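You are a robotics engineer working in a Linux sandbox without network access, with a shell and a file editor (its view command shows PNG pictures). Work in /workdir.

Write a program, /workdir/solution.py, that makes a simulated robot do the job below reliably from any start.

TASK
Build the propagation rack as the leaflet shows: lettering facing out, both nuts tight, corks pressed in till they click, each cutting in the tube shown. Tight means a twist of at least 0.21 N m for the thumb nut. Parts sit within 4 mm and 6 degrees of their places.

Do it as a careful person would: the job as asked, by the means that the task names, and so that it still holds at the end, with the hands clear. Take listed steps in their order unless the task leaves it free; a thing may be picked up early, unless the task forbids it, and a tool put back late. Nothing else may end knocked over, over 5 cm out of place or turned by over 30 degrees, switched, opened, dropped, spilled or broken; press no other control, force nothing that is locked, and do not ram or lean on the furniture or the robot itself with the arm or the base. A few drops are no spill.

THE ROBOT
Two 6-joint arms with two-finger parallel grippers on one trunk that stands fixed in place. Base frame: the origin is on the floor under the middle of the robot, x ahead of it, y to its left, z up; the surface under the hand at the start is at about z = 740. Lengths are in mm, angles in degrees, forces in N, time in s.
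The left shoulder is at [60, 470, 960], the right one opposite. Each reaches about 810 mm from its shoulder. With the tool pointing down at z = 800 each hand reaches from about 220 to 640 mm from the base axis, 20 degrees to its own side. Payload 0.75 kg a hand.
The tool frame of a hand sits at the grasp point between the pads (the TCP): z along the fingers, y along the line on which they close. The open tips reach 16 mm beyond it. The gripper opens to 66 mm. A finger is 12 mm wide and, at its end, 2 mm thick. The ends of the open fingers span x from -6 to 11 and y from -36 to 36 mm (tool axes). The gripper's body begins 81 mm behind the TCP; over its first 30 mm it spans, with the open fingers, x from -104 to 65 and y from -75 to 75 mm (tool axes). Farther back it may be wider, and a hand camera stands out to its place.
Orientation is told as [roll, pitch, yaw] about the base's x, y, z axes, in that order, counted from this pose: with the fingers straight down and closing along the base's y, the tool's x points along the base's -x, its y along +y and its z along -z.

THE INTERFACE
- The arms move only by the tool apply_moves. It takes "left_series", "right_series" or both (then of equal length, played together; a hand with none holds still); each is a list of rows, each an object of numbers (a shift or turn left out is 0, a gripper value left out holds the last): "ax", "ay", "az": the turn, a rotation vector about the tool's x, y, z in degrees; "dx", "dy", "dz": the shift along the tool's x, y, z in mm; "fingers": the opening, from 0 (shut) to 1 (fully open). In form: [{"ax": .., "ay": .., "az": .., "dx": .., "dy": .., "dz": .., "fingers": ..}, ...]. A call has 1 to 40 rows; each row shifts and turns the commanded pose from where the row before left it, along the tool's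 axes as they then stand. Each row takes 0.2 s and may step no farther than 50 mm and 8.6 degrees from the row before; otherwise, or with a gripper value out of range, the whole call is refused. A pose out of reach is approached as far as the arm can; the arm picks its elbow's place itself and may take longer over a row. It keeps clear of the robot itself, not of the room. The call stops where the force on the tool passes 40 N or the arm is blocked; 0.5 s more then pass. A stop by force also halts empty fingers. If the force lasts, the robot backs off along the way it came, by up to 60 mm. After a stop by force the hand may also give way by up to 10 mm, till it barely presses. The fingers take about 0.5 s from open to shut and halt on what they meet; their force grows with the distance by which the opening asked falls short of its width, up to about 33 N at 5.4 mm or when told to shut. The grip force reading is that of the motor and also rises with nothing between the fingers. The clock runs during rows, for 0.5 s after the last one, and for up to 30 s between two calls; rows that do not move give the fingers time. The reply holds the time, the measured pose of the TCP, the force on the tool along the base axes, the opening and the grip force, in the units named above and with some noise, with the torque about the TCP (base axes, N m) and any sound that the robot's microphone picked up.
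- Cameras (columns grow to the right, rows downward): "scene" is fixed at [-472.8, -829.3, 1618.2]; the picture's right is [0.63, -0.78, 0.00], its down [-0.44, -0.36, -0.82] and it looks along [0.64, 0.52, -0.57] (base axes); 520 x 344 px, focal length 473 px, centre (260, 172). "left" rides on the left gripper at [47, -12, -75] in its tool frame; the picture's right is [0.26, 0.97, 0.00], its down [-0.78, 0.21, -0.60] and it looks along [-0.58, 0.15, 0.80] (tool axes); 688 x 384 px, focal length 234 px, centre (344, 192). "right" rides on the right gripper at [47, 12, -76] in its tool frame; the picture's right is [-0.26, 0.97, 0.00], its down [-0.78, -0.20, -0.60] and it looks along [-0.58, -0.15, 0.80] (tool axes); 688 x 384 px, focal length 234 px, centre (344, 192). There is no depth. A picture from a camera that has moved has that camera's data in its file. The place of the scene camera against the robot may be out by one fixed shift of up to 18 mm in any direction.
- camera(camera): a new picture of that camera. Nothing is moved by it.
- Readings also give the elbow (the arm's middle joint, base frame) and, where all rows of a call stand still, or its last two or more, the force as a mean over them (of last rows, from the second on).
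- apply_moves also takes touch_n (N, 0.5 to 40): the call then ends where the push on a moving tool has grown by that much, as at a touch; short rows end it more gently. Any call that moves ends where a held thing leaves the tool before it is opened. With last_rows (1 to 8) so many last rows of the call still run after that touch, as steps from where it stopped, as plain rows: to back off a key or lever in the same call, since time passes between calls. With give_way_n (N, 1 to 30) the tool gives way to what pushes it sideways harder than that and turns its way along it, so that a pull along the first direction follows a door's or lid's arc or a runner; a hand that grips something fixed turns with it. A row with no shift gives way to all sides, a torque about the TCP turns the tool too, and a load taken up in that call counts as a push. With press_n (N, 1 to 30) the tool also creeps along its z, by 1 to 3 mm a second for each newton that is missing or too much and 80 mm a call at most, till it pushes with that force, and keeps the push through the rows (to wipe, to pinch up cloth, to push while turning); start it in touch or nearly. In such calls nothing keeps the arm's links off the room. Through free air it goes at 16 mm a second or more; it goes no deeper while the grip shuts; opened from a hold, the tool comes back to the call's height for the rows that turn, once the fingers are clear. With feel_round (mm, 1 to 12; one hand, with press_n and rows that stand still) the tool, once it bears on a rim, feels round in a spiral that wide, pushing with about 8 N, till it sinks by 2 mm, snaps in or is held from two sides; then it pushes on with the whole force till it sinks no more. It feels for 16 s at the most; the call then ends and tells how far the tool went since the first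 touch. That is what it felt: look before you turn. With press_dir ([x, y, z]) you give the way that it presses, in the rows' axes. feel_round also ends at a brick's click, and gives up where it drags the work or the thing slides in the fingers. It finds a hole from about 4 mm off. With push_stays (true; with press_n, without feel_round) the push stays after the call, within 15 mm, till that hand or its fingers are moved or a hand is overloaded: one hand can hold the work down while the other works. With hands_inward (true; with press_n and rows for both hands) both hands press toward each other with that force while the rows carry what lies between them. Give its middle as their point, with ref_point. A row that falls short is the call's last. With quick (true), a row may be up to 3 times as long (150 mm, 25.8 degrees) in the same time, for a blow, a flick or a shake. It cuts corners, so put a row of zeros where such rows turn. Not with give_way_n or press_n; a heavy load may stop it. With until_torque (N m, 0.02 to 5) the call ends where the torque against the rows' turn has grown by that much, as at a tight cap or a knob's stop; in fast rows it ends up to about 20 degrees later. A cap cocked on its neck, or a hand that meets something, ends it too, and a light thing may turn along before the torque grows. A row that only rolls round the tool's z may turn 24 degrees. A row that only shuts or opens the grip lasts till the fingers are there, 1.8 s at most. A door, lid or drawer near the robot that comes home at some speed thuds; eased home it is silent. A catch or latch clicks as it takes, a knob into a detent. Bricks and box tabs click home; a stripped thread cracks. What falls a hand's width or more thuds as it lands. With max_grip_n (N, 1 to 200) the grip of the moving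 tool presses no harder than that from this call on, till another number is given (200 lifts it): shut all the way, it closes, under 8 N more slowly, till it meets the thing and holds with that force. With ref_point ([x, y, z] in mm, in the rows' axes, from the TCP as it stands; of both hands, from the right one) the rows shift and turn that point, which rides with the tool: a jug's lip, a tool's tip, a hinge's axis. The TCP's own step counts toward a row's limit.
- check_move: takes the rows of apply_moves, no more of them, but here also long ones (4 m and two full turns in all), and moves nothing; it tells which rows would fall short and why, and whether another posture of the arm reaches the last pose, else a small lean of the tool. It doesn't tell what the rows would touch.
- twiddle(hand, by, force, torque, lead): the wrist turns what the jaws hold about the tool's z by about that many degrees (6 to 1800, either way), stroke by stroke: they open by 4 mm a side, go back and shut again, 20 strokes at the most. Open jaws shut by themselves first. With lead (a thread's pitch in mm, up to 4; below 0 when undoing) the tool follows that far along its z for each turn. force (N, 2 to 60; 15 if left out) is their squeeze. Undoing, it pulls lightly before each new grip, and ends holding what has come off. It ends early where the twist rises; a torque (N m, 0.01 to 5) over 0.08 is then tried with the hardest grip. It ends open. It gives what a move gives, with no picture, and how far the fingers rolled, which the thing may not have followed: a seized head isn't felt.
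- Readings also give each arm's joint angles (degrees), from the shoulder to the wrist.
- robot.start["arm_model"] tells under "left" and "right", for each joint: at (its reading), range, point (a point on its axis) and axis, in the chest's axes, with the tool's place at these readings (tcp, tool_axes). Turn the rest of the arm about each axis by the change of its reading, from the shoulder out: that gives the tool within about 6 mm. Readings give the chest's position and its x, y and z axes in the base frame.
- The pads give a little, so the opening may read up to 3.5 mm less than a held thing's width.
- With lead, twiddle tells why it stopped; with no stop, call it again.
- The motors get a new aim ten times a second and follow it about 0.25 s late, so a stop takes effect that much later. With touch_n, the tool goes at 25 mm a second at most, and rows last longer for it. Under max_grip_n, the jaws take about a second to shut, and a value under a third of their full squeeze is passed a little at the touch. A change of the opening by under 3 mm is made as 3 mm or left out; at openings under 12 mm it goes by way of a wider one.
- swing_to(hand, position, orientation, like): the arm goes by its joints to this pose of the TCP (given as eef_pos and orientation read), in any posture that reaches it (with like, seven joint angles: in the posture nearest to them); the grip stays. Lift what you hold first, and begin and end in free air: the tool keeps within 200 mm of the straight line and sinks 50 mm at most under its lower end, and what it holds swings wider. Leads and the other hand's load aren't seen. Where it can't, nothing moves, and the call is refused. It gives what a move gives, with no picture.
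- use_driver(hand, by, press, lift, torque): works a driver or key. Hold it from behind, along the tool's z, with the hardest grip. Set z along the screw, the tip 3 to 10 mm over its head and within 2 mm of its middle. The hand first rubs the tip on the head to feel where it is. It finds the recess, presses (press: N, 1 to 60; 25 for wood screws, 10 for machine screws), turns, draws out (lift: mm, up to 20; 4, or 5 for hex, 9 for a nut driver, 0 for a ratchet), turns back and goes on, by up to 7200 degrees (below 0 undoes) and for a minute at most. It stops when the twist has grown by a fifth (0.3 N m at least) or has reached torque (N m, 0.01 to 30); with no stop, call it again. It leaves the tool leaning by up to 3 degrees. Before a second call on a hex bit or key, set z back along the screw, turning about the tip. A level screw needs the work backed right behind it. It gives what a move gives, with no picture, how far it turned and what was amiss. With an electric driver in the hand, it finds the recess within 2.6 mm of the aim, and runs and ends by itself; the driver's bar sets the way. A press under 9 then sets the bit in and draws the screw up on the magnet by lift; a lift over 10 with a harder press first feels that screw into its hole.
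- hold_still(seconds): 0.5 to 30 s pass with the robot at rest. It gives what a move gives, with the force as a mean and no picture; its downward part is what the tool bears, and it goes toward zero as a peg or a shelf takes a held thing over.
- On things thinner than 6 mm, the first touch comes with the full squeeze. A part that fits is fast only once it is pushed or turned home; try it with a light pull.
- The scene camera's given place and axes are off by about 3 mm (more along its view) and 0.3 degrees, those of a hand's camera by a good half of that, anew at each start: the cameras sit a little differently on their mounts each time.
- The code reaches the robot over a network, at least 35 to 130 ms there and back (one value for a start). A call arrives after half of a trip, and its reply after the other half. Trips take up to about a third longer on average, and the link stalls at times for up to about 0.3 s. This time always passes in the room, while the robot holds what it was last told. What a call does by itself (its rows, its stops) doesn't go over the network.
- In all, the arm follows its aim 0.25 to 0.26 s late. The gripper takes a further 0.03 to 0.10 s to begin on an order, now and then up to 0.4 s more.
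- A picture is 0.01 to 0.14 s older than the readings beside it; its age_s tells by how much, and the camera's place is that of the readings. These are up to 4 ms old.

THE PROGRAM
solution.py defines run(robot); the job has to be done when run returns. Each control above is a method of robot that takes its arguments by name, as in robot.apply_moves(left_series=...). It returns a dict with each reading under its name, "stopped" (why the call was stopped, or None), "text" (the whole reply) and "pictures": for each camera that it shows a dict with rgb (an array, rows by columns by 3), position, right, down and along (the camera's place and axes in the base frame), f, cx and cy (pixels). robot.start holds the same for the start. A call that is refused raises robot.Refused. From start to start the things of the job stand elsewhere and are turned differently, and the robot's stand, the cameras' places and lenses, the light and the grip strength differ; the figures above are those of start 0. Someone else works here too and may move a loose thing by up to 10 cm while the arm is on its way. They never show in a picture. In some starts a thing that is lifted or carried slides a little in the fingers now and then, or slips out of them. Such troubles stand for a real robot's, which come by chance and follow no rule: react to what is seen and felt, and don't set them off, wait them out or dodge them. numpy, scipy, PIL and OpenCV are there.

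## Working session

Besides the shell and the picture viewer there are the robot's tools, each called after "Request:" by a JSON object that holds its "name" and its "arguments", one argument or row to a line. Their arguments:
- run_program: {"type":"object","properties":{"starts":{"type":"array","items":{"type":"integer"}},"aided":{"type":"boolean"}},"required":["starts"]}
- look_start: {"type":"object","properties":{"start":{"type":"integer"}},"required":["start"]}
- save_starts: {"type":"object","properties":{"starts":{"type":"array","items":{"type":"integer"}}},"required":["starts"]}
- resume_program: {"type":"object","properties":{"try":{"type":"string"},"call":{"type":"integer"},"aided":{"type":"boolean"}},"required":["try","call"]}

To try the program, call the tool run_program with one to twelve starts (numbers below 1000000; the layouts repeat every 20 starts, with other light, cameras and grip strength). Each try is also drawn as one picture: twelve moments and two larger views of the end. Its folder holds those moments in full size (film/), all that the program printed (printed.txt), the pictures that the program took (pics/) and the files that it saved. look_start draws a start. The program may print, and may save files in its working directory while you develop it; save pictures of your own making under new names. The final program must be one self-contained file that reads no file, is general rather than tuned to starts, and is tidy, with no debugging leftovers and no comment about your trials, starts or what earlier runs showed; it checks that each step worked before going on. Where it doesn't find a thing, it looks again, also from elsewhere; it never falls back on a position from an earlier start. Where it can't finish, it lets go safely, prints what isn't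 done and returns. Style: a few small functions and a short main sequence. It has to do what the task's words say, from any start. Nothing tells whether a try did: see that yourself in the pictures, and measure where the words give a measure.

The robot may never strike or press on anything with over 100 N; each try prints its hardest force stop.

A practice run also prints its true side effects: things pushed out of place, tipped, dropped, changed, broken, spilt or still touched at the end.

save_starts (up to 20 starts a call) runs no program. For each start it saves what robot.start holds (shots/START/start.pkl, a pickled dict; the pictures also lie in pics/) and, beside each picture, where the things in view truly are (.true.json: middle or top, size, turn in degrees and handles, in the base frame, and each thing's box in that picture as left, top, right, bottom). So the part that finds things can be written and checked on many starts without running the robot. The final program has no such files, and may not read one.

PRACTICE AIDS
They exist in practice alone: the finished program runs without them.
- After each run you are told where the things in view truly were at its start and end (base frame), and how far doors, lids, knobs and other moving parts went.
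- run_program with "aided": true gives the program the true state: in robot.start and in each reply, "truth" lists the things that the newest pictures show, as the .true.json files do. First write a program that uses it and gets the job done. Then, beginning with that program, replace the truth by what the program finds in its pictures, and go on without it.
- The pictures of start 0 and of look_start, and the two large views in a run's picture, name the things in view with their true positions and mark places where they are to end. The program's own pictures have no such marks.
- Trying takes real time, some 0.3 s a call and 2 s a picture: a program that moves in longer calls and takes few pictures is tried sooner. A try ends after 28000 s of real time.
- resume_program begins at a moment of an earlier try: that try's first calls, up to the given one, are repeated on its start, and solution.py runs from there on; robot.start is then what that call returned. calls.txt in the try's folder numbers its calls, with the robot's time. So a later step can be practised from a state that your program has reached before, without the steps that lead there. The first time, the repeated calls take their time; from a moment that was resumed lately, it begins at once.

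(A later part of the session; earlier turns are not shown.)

```bash
cd /workdir && ls -la . src dev && cat src/00_head.py src/10_solids.py src/15_shapes.py
```

```text
.:
total 84
drwxr-xr-x  9 agent agent  4096 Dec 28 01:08 .
drwxr-xr-x 22 root  root   4096 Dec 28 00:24 ..
drwxr-xr-x  3 agent agent  4096 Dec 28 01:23 dev
drwxr-xr-x  2 agent agent  4096 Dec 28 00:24 pics
drwxr-xr-x 29 agent agent  4096 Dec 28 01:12 runs
drwxr-xr-x 22 agent agent  4096 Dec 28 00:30 shots
-rw-r--r--  1 agent agent 37937 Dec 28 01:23 solution.py
drwxr-xr-x  2 agent agent  4096 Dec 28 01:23 src
drwxr-xr-x  3 agent agent  4096 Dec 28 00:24 start0
-rw-r--r--  1 agent agent   301 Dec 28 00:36 up.py
drwxr-xr-x  2 agent agent  4096 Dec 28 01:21 v

dev:
total 144
drwxr-xr-x 3 agent agent  4096 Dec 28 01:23 .
drwxr-xr-x 9 agent agent  4096 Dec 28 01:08 ..
drwxr-xr-x 2 agent agent  4096 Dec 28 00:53 __pycache__
-rw-r--r-- 1 agent agent  4614 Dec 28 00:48 ba.py
-rw-r--r-- 1 agent agent  1351 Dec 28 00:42 boxfit.py
-rw-r--r-- 1 agent agent   513 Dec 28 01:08 build.py
-rw-r--r-- 1 agent agent  2295 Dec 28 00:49 errfit.py
-rw-r--r-- 1 agent agent  1512 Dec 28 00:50 errfit2.py
-rw-r--r-- 1 agent agent  1910 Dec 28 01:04 fing.py
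-rw-r--r-- 1 agent agent  1841 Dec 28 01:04 fing2.py
-rw-r--r-- 1 agent agent  2015 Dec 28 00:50 geo0.py
-rw-r--r-- 1 agent agent  2586 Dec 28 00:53 kin0.py
-rw-r--r-- 1 agent agent  2300 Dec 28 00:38 lib0.py
-rw-r--r-- 1 agent agent  4381 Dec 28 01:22 off.py
-rw-r--r-- 1 agent agent  1221 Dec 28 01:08 rec.py
-rw-r--r-- 1 agent agent   793 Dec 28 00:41 sheet.py
-rw-r--r-- 1 agent agent 37937 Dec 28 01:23 sol.py
-rw-r--r-- 1 agent agent   906 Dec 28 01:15 t_cal.py
-rw-r--r-- 1 agent agent  1794 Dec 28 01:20 t_col.py
-rw-r--r-- 1 agent agent   807 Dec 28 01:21 t_col2.py
-rw-r--r-- 1 agent agent  2970 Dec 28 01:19 t_dims.py
-rw-r--r-- 1 agent agent  1473 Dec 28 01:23 t_find.py
-rw-r--r-- 1 agent agent   564 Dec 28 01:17 t_side.py
-rw-r--r-- 1 agent agent   588 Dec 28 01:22 t_tone.py
-rw-r--r-- 1 agent agent  1919 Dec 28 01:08 x_survey.py

src:
total 56
drwxr-xr-x 2 agent agent 4096 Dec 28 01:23 .
drwxr-xr-x 9 agent agent 4096 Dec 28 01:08 ..
-rw-r--r-- 1 agent agent 2758 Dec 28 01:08 00_head.py
-rw-r--r-- 1 agent agent 3477 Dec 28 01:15 10_solids.py
-rw-r--r-- 1 agent agent 5599 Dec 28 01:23 15_shapes.py
-rw-r--r-- 1 agent agent 4561 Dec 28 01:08 20_arm.py
-rw-r--r-- 1 agent agent 7038 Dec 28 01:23 30_calib.py
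-rw-r--r-- 1 agent agent 6747 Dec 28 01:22 40_fit.py
-rw-r--r-- 1 agent agent 7759 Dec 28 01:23 50_find.py
"""Builds the propagation rack with two arms and their hand cameras.

The arms are first calibrated from a round of pictures.  Every part has a small 3D model that is
fitted to the edges in the pictures: before it is picked, in the hand, and again where it ends.
Lengths are in mm, angles in degrees, and a pose is a 4x4 matrix in the robot's base frame.
"""
import itertools

import cv2
import numpy as np
from numpy.linalg import inv, norm
from scipy import ndimage
from scipy.optimize import least_squares
from scipy.spatial import ConvexHull
from scipy.spatial.transform import Rotation

TABLE = 740.0
X, Y, Z = np.eye(3)


class Trouble(Exception):
    """A step did not work."""


# ---------------------------------------------------------------- poses

def shift(x=0.0, y=0.0, z=0.0):
    pose = np.eye(4)
    pose[:3, 3] = x, y, z
    return pose


def spin(axis, angle):
    """Turns about axis 0, 1 or 2, one for each angle given."""
    angle = np.radians(angle)
    pose = np.tile(np.eye(4), np.shape(angle) + (1, 1))
    i, j = (axis + 1) % 3, (axis + 2) % 3
    pose[..., i, i] = pose[..., j, j] = np.cos(angle)
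    pose[..., j, i], pose[..., i, j] = np.sin(angle), -np.sin(angle)
    return pose


def nudge(step):
    """The pose made of a shift (step[:3]) and a rotation vector (step[3:])."""
    pose = shift(*step[:3])
    pose[:3, :3] = cv2.Rodrigues(np.radians(np.asarray(step[3:], float)))[0]
    return pose


def step_between(a, b):
    """The shift and rotation vector, in the axes of a, that lead from a to b."""
    change = inv(a) @ b
    return np.r_[change[:3, 3], Rotation.from_matrix(change[:3, :3]).as_rotvec(degrees=True)]


def put(pose, points):
    """Points given in a frame, as seen from outside it."""
    return np.asarray(points, float) @ np.swapaxes(pose[..., :3, :3], -1, -2) + (
        pose[:3, 3] if pose.ndim == 2 else pose[..., None, :3, 3])


def unit(vectors):
    return vectors / np.maximum(norm(vectors, axis=-1, keepdims=True), 1e-9)


def frame(origin, z_axis, x_hint=X):
    """The pose at origin with this z axis and its x axis as near to x_hint as can be."""
    z = unit(np.asarray(z_axis, float))
    y = unit(np.cross(z, np.asarray(x_hint) + [1e-4, 2e-4, 3e-4]))
    pose = shift(*origin)
    pose[:3, :3] = np.c_[np.cross(y, z), y, z]
    return pose


def tilt(pose):
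    """How far the z axis leans from straight up."""
    return np.degrees(np.arccos(np.clip(pose[..., 2, 2], -1, 1)))


def heading(vector):
    return np.degrees(np.arctan2(vector[..., 1], vector[..., 0]))


def pointing(at, yaw=0.0, lean=0.0, roll=0.0):
    """A tool pose: the fingers point down and lean by `lean` toward the heading `yaw`."""
    return shift(*at) @ spin(2, yaw) @ spin(1, 180 - lean) @ spin(0, roll)


# ---------------------------------------------------------------- solids

def corners(*ranges):
    return np.array(list(itertools.product(*ranges)), float)


def ring(radius, z, count=12, x=0.0, y=0.0):
    angle = np.arange(count) * 2 * np.pi / count
    return np.c_[x + radius * np.cos(angle), y + radius * np.sin(angle), np.full(count, z)]


def hull(points):
    """A convex solid as its face planes (outward normal, offset)."""
    return np.unique(ConvexHull(points).equations.round(4), axis=0)


def plane_heights(solids, points):
    planes = np.vstack(solids)
    return points @ planes[:, :3].T + planes[:, 3], np.cumsum([0] + [len(s) for s in solids[:-1]])


def distances(solids, points):
    """From each point to each solid; too small near corners, negative inside."""
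    heights, firsts = plane_heights(solids, points)
    return np.maximum.reduceat(heights, firsts, -1)


def hidden(solids, eye, points, grow=0.0):
    """Which points lie behind or in one of the solids, grown by so much."""
    heights, firsts = plane_heights(solids, np.vstack([eye, points]))
    near, far = heights[0] - grow, heights[1:] - grow
    cut = near / np.where(abs(near - far) < 1e-9, 1e-9, near - far)
    enter = np.where(near > 0, np.where(far > 0, 2, cut), 0)
    leave = np.where((near <= 0) & (far > 0), cut, 1)
    return (np.maximum.reduceat(enter, firsts, 1) < np.minimum.reduceat(leave, firsts, 1)).any(1)


def placed(solids, pose):
    back = inv(pose)
    return [planes @ back for planes in solids]


def balls(start, end, count):
    """A row of spheres (x, y, z, radius)."""
    return np.linspace(start, end, count)


# One finger, with y counted from its pad; then the rest of the hand; both in tool axes.
FINGER_SOLIDS = [
    hull(np.vstack([corners((-3, 7), (0, 2), (17,)), corners((19,), (6, 21), (-40,)),
                    corners((-31,), (9, 24), (-55,)), corners((20,), (8, 24), (-60,))])),
    hull(np.vstack([ring(9, y, 8, 19.5, -51.5) for y in (7, 25)])[:, [0, 2, 1]]),
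    hull(corners((-24, 21), (9, 24), (-81, -58)))]
HAND_SOLIDS = [hull(corners((-22, 22), (-75, 75), (-106, -83))), hull(corners((-25, 30), (-24, 24), (-200, -106))),
               hull(corners((-112, -62), (-22, 22), (-136, -96)))]
FINGER_BALLS = np.vstack([
    [[-1.5, 1, 15.5, 1.5], [2, 1, 15.5, 1.5], [5.5, 1, 15.5, 1.5]],
    *[np.c_[x, y, z, r] for z, y, r, low, high in [
        ([11.5] * 3, [2.2] * 3, [2.2] * 3, -3, 6), ([6] * 3, [3.2] * 3, [3] * 3, -4.5, 6.5),
        ([-1] * 3, [4.5] * 3, [4] * 3, -6, 7), ([-10] * 3, [6.5] * 3, [5] * 3, -9, 8),
        ([-21] * 3, [9] * 3, [6.5] * 3, -12, 9), ([-35] * 3, [12] * 3, [8] * 3, -16, 11),
        ([-52] * 3, [16] * 3, [11] * 3, -21, 18)] for x in [np.linspace(low, high, 3)]],
    balls((-12, 17, -71, 14), (10, 17, -71, 14), 2)])
HAND_BALLS = np.vstack([
    balls((-10, -62, -95, 16), (-10, 62, -95, 16), 7), balls((10, -62, -95, 16), (10, 62, -95, 16), 7),
    np.c_[corners((-96,), (-11, 11), (-110,)), [15] * 2], np.c_[corners((-76,), (-11, 11), (-122,)), [15] * 2],
    [[-102, 0, -122, 18], [-48, 0, -130, 18], [51, -12, -79, 15], [51, 12, -79, 15]],
    balls((0, 0, -130, 33), (0, 0, -205, 38), 3)])


def hand_solids(width):
    finger = placed(FINGER_SOLIDS, shift(y=width / 2))
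    return finger + [planes * [1, -1, 1, 1] for planes in finger] + HAND_SOLIDS


def hand_balls(width):
    finger = FINGER_BALLS + [0, width / 2, 0, 0]
    return np.vstack([finger, finger * [1, -1, 1, 1], HAND_BALLS])


# ---------------------------------------------------------------- models of the things

class Shape:
    """A rigid model: convex solids, and points along its edges to be looked for in pictures."""

    def __init__(self):
        self.solids, self.rods = [], []
        self.edges = np.zeros((0, 4, 3))    # point, step to the next one, normals of its faces (one at a hole)
        self.tones = np.zeros(0, int)
        self.skin = np.zeros((0, 3))

    def edge(self, points, steps, normals, others, tone):
        self.edges = np.vstack([self.edges, np.stack(np.broadcast_arrays(points, steps, normals, others), 1)])
        self.tones = np.r_[self.tones, [tone] * len(points)]

    def line(self, start, end, normal, other, tone):
        count = int(np.sqrt(norm(end - start)) * 1.4 + 0.31)
        step = (end - start) / count
        self.edge(start + np.outer(np.arange(count) + 0.5, step), step, normal, other, tone)

    def block(self, xs, ys, zs, tone):
        self.solids.append(hull(corners(xs, ys, zs)))
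        self.skin = np.vstack([self.skin, corners(*[np.linspace(*r, int((r[1] - r[0]) / 12) + 2) for r in (xs, ys, zs)])])
        limits, axes = np.array([xs, ys, zs], float), np.eye(3)
        for axis, a, b in itertools.product(range(3), (0, 1), (0, 1)):
            i, j = (axis + 1) % 3, (axis + 2) % 3
            ends = limits[i, a] * axes[i] + limits[j, b] * axes[j] + np.outer(limits[axis], axes[axis])
            self.line(*ends, (2 * a - 1) * axes[i], (2 * b - 1) * axes[j], tone)
        return self

    def circle(self, radius, z, x, y, face, side, tone):
        count = int(radius * 0.8 + 10.13)
        out = ring(1, 0, count)
        self.edge(ring(radius, z, count, x, y), np.cross(Z, out) * radius * 2 * np.pi / count,
                  face * Z, out * side, tone)

    def drum(self, radius, zs, tone):
        self.solids.append(hull(np.vstack([ring(radius, z) for z in zs])))
        self.skin = np.vstack([self.skin] + [ring(radius, z, 8) for z in np.linspace(*zs, int((zs[1] - zs[0]) / 8) + 2)])
        self.rods.append((radius, zs, tone))
        for z, face in zip(zs, (-1, 1)):
            self.circle(radius, z, 0, 0, face, 1, tone)
        return self

    def bores(self, radius, z, xs=(0,), y=0, face=1):
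        for x in xs:
            self.circle(radius, z, x, y, face, 0, self.tones[0])
        return self

    def recess(self, length, width, z, xs=(0,), y=0):
        for x in xs:
            rim = corners((x - length / 2, x + length / 2), (y - width / 2, y + width / 2), (z,))[[0, 2, 3, 1, 0]]
            for start, end in zip(rim, rim[1:]):
                self.line(start, end, Z, 0 * Z, self.tones[0])
        return self

    def outline(self, eye):
        """The edges that face the eye: points, steps, the way out (0 if there is none), tones."""
        points, steps, first, second = np.swapaxes(self.edges, 0, 1)
        sight = unit(eye - points)
        facing = np.stack([(first * sight).sum(1), (second * sight).sum(1)])
        shown = facing.max(0) > 0.08
        out = np.where(second.any(1)[:, None], (first + second) * (facing.min(0) < 0)[:, None], np.cross(Z, steps))
        parts = [(points[shown], steps[shown], out[shown], self.tones[shown])]
        for radius, (low, high), tone in self.rods:
            count, away = int(np.sqrt(high - low) * 1.4 + 0.31), norm(eye[:2])
            for side in (-1, 1) if away > 1.2 * radius else ():
                out = spin(2, heading(eye) + side * np.degrees(np.arccos(radius / away)))[:3, 0]
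                step = np.tile(Z * (high - low) / count, (count, 1))
                parts.append((radius * out + low * Z + step.cumsum(0) - step / 2, step,
                              np.tile(out, (count, 1)), np.full(count, tone)))
        return [np.concatenate(column) for column in zip(*parts)]


GREY, PINE, WALNUT, BRASS, CORK, STEM, BLACK, GLASS, SHADE, GREEN, PINK, WHITE, PURPLE = range(13)
SOCKETS, STUDS = (-90, -30, 30, 90), (-145, 145)

# The base's origin is in its top face, with x along it and y toward its back; the trays stand alike.
BASE = (Shape().block((-170, 170), (-50, 50), (-25.5, 0), GREY).bores(13.2, 0, SOCKETS, 12)
        .recess(16.7, 28.6, 0, STUDS, 12).recess(81.4, 6, 0, y=-36))
RAIL = Shape().block((-164.8, 164.8), (-21.9, 21.9), (0.9, 11.9), WALNUT).bores(13.6, 12, SOCKETS).bores(3.85, 12, STUDS)
PLATE = Shape().block((-39.7, 39.7), (-2.4, 2.4), (0, 42), BLACK)
UPRIGHT = (Shape().block((-7.9, 7.9), (-21.7, 21.7), (0, 60), WALNUT).block((-7.8, 7.8), (-13.7, 13.7), (-15, 0), WALNUT)
           .drum(2.85, (60, 81.8), BRASS))
NUT = Shape().drum(14.8, (7, 16), BRASS).drum(7.5, (0, 7), BRASS).bores(2.9, 16).bores(2.9, 0, face=-1)
STOPPER = Shape().drum(15, (0, 12), CORK).drum(11, (-7.5, 0), CORK).bores(7.5, 12).bores(4.5, -10, face=-1)
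TUBE = Shape().drum(12.4, (0, 110), GLASS)
CUTTING = Shape().drum(3.2, (0, 170), STEM).drum(3.8, (136, 143), BRASS)
STALK = np.linspace((0, 9, 143), (0, 27, 157), 6)     # of the leaf, which stands off toward y
LEAF = np.array([(0, 36, 172), (-9, 42, 180), (9, 42, 180), (0, 48, 184), (-8, 55, 189), (8, 55, 189), (0, 62, 191)])
PARTS_TRAY = (Shape().block((-110, 110), (-110, 110), (0, 8.7), PINE).block((-100, 100), (55, 105), (8.7, 24.7), PINE)
              .block((-50, 50), (-90, -70), (8.7, 21.7), PINE))
PLANT_TRAY = (Shape().block((-115, 115), (-100, 100), (0, 8.3), PINE).block((-110, 110), (-80, -40), (8.3, 43.3), PINE)
              .block((-110, 110), (8, 36), (8.3, 43.3), PINE).bores(13.5, 43.3, (-84, -28, 28, 84), -60)
              .bores(4.5, 43.3, (-84, -28, 28, 84), 22))
```

```bash
cd /workdir && cat src/20_arm.py src/30_calib.py
```

```text
# ---------------------------------------------------------------- the arms

UPPER_ARM, FOREARM, HAND_LENGTH = np.array([59.55, 0, 300]), 300.0, 199.7
JOINT_LOW = np.array([-170, -95, 24, -165, 10, -170])     # the elbow and the wrist stay bent
JOINT_HIGH = np.array([170, 66, 165, 165, 122, 170])
OPENING = 66.0


def link_poses(q):
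    """Upper arm, forearm and tool, seen from the shoulder."""
    upper = spin(2, q[..., 0]) @ spin(1, q[..., 1])
    fore = upper @ shift(*UPPER_ARM) @ spin(1, q[..., 2])
    wrist = fore @ shift(z=FOREARM) @ spin(2, q[..., 3]) @ spin(1, q[..., 4])
    return upper, fore, wrist @ shift(z=HAND_LENGTH) @ spin(2, q[..., 5])


def joint_angles(tool):
    """The joints that give this tool pose, seen from the shoulder; NaN if it is too far."""
    wrist = tool[..., :3, 3] - HAND_LENGTH * tool[..., :3, 2]
    upper, crank = norm(UPPER_ARM), np.arctan2(UPPER_ARM[0], UPPER_ARM[2])
    cos = ((wrist ** 2).sum(-1) - upper ** 2 - FOREARM ** 2) / (2 * upper * FOREARM)
    bend = np.arccos(np.where(abs(cos) <= 1, cos, np.nan))
    shoulder = (np.arctan2(norm(wrist[..., :2], axis=-1), wrist[..., 2]) - crank
                - np.arctan2(FOREARM * np.sin(bend), upper + FOREARM * cos))
    waist, shoulder, elbow = heading(wrist), np.degrees(shoulder), np.degrees(bend + crank)
    rest = spin(1, -shoulder - elbow) @ spin(2, -waist) @ tool
    return np.stack([waist, shoulder, elbow, heading(rest[..., :3, 2]), tilt(rest),
                     heading(rest[..., 2, :2] * [-1, 1])], -1)


def camera_pose(picture):
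    return frame(picture["position"], picture["along"], picture["right"])


class Arm:
    """One arm.  Joint angles are as read; poses are true ones, by the calibration in `errors`."""

    def __init__(self, robot, side):
        self.robot, self.side = robot, side
        self.shoulder = shift(*robot.start["chest position"]) @ shift(*robot.start["arm_model"][side]["point"][1])
        self.errors = np.zeros((3, 6))    # of the shoulder's pose, the joints and the camera's pose
        self.read(robot.start)
        self.aim = self.read_pose
        self.mount = inv(self.read_pose) @ camera_pose(robot.start["pictures"][side])
        self.other = self.held = None

    def read(self, reply):
        turn = Rotation.from_euler("xyz", reply[self.side + "_orientation"], degrees=True).as_rotvec(degrees=True)
        self.read_pose = nudge(np.r_[reply[self.side + "_eef_pos"], turn]) @ spin(1, 180)
        self.q = joint_angles(inv(self.shoulder) @ self.read_pose)
        self.width = reply[self.side + "_gripper_width"]
        self.reply = reply

    def links(self, q):
        return [self.shoulder @ nudge(self.errors[0]) @ link for link in link_poses(q + self.errors[1])]

    def tool(self, q=None):
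        return self.links(self.q if q is None else q)[2]

    def camera(self, q):
        return self.tool(q) @ self.mount @ nudge(self.errors[2])

    def solve(self, tool):
        """The joints for these tool poses; NaN where they are out of range."""
        q = joint_angles(inv(self.shoulder @ nudge(self.errors[0])) @ tool) - self.errors[1]
        return np.where(((q > JOINT_LOW) & (q < JOINT_HIGH)).all(-1, keepdims=True), q, np.nan)

    def aimed(self):
        return joint_angles(inv(self.shoulder) @ self.aim)

    def rows_along(self, path):
        rows = []
        for goal in self.shoulder @ link_poses(np.array(path))[2]:
            rows.append(dict(zip(("dx", "dy", "dz", "ax", "ay", "az"), step_between(self.aim, goal).tolist())))
            self.aim = goal
        return rows

    def send(self, rows, **options):
        for first in range(0, len(rows), 40):
            self.read(self.robot.apply_moves(**{self.side + "_series": rows[first:first + 40]}, **options))
            if self.reply["stopped"]:
                self.aim = self.read_pose
                break
        return self.reply["stopped"]

    def travel(self, goal, pace=1.0):
        """Goes straight by the joints, starting and ending gently."""
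        start = self.aimed()
        for count in itertools.count(2):
            share = np.linspace(0, 1, count + 1)
            path = start + np.outer((share + (1 - np.cos(np.pi * share)) / 2) / 2, goal - start)
            poses = link_poses(path)[2]
            steps = inv(poses[:-1]) @ poses[1:]
            turns = Rotation.from_matrix(steps[:, :3, :3]).magnitude()
            if norm(steps[:, :3, 3], axis=1).max() < 48 * pace and np.degrees(turns.max()) < 8.3 * pace:
                return self.send(self.rows_along(path[1:]) + [{}, {}])


# ---------------------------------------------------------------- pictures and calibration

def ramp(value, none, full):
    return np.clip((value - none) / (full - none), 0, 1)


# How well a colour suits each material, from its redness, yellowness and lightness (all logarithms).
TONES = {
    GREY: lambda r, y, l: ramp(abs(r) + abs(y), .2, .1) * ramp(l, -.9, -.5),
    PINE: lambda r, y, l: ramp(r + y, .06, .14) * ramp(r - .45 * y, .1, .06) * ramp(r, 0, .03) * ramp(y, 1.1, .8),
    WALNUT: lambda r, y, l: ramp(r - .3 * y, .1, .16) * ramp(l, -.25, -.45) * ramp(y, .03, .12) * ramp(y, 1.3, 1),
    BRASS: lambda r, y, l: ramp(y - 2 * r, .1, .45) * ramp(r, .05, .13),
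    CORK: lambda r, y, l: ramp(r - .22 * y + .11 * l, .06, .1) * ramp(y - .6 * r, -.02, .03) * ramp(l - r, -1.4, -1.1),
    STEM: lambda r, y, l: ramp(r - .07 * y, 0, -.07) * ramp(y, .15, .35),
    BLACK: lambda r, y, l: ramp(l, -.55, -.85) * ramp(abs(r) + abs(y), .35, .2),
    GLASS: lambda r, y, l: ramp(r, .15, .05) * ramp(l, -1.4, -.9),
    SHADE: lambda r, y, l: ramp(l, -.25, -.5) * ramp(abs(r) + abs(y), .3, .15),
    GREEN: lambda r, y, l: ramp(r, -.05, -.12) * ramp(y, .6, .4) * ramp(y, 0, .06) * ramp(l, -.3, -.6),
    PINK: lambda r, y, l: ramp(r, .08, .16) * ramp(y - .3 * r, .04, -.02) * ramp(y, -.2, -.1),
    WHITE: lambda r, y, l: ramp(abs(r) + abs(y), .25, .12) * ramp(l, -.7, -.4),
    PURPLE: lambda r, y, l: ramp(y, -.1, -.22) * ramp(r, 0, .06)}


class Shot:
    """A picture from a hand's camera, with the state of both arms when it was taken."""

    def __init__(self, arm):
        picture = arm.robot.camera(camera=arm.side)["pictures"][arm.side]
        self.arm, self.rgb = arm, np.asarray(picture["rgb"], np.uint8)
        self.f, self.centre = picture["f"], np.array([picture["cx"], picture["cy"]]) - 0.5
        self.size = np.array(self.rgb.shape[1::-1])
        self.q = joint_angles(inv(arm.shoulder) @ camera_pose(picture) @ inv(arm.mount))
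        self.hands = {arm: (self.q, arm.width), arm.other: (arm.other.q, arm.other.width)}
        self.locate()
        grid = np.stack(np.meshgrid(np.arange(4, self.size[0], 8), np.arange(4, self.size[1], 8)), -1) - 0.5
        far = put(self.pose, 600 * self.rays(grid.reshape(-1, 2)))
        self.covered = hidden(self.blockers, self.eye, far, 1.0).reshape(grid.shape[:2]).astype(np.float32)
        self.white = np.percentile(self.rgb[::4, ::4][self.free()[::4, ::4]].mean(1), 85)

    def level(self, tone, colours):
        red, green, blue = np.moveaxis(np.log(colours / self.arm.cast + np.float32(8)), -1, 0)
        return TONES[tone](red - green, green - blue, (red + green + blue) / 3 - float(np.log(self.white + 8)))

    def locate(self):
        self.pose = self.arm.camera(self.q)
        self.eye = self.pose[:3, 3]
        self.blockers = [solid for arm, (q, width) in self.hands.items()
                         for solid in placed(hand_solids(width), arm.tool(q))]

    def pixels(self, points):
        seen = (points - self.eye) @ self.pose[:3, :3]
        return seen[..., :2] / np.maximum(seen[..., 2:], 1e-3) * self.f + self.centre

    def inside(self, pixels, margin=3):
        return ((pixels > margin) & (pixels < self.size - 1 - margin)).all(-1)

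    def rays(self, pixels):
        """Directions in the camera's own axes."""
        return unit(np.concatenate([(pixels - self.centre) / self.f, np.ones_like(pixels[..., :1])], -1))

    def free(self):
        """The mask of all that no hand covers."""
        return cv2.resize(self.covered, tuple(self.size)) < 0.2


def balance_white(arm, shots):
    """Most bright things in the room are grey; their colour is this camera's cast."""
    colours = np.vstack([shot.rgb[shot.free()][::23] for shot in shots if shot.arm is arm]) + 1.0
    colours = colours[colours.mean(1) > np.percentile(colours.mean(1), 35)]
    arm.cast = np.median(colours / colours.mean(1)[:, None], 0).astype(np.float32)


def improve(residuals, values, spread, noise, scale):
    """One robust Gauss-Newton step for values that are known to be about 0 +- spread."""
    errors = residuals(values)
    slopes = np.zeros((len(errors), len(values)))
    for i in np.flatnonzero(spread):
        slopes[:, i] = (residuals(values + 1e-3 * spread[i] * (np.arange(len(values)) == i)) - errors) * 1e3
    weighted = slopes.T / (1 + (errors / scale) ** 2) ** 2 / noise ** 2
    normal = weighted @ slopes + np.eye(len(values))
    pull = weighted @ errors + values / np.where(spread > 0, spread, 1)
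    return values - spread * np.linalg.solve(normal, pull), spread * np.sqrt(np.diag(inv(normal)))


def matched_rays(shots):
    """Features that two pictures share: the numbers of both pictures and the ray in each."""
    sift, found = cv2.SIFT_create(900, contrastThreshold=0.012), []
    for shot in shots:
        keys, looks = sift.detectAndCompute(cv2.cvtColor(shot.rgb, cv2.COLOR_RGB2GRAY), shot.free().astype(np.uint8))
        found.append((shot.rays(np.array([key.pt for key in keys]) - 0.25), np.sqrt(looks / looks.sum(1)[:, None])))
    pairs, rays = [], []
    for (i, (rays_i, looks_i)), (j, (rays_j, looks_j)) in itertools.combinations(enumerate(found), 2):
        unlike = 1 - looks_i @ looks_j.T
        best, two = unlike.argmin(1), np.partition(unlike, 1, axis=1)
        good = (unlike.argmin(0)[best] == np.arange(len(best))) & (two[:, 0] < 0.6 * two[:, 1])
        pairs += [(i, j)] * good.sum()
        rays.append(np.stack([rays_i[good], rays_j[best[good]]], 1))
    return np.array(pairs), np.vstack(rays)


def calibrate(arms, shots):
    """Finds the errors of both arms that make the rays to each shared feature meet."""
    pairs, rays = matched_rays(shots)
    spread = np.tile([1, 1, 1, .1, .1, .1, 1, 1, 1, 2.5, 2.5, 2.5, 1.5, 1.5, 1.5, .2, .2, .2], 2)

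    def sight_lines(values):
        cameras = np.zeros((len(shots), 4, 4))
        for arm, errors in zip(arms, values.reshape(2, 3, 6)):
            arm.errors = errors
            own = [shot.arm is arm for shot in shots]
            cameras[own] = arm.camera(np.array([shot.q for shot in shots])[own])
        ends = cameras[pairs]
        both = np.einsum("nkij,nkj->nki", ends[..., :3, :3], rays)
        return both[:, 0], both[:, 1], unit(ends[:, 1, :3, 3] - ends[:, 0, :3, 3])

    def misses(values):
        a, b, line = sight_lines(values)
        skew = (np.cross(a, b) * line).sum(1)
        return np.degrees(skew / np.sqrt(2.01 - (a * line).sum(1) ** 2 - (b * line).sum(1) ** 2))

    values = np.zeros(36)
    for scale in (6, 4, 3, 2, 1.3, .8, .5, .3, .2, .15, .15):
        a, b, line = sight_lines(values)
        meet = np.degrees(np.arccos((b * line).sum(1)) - np.arccos((a * line).sum(1))) > -2 * scale
        keep = meet & (abs(misses(values)) < 5 * scale + 0.5) & ((a * b).sum(1) > 0.2)
        pairs, rays = pairs[keep], rays[keep]
        values, doubt = improve(misses, values, spread, scale, scale)
    agreeing = (abs(misses(values)) < 0.15).sum()
    for shot in shots:
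        shot.locate()
    return agreeing, doubt
```

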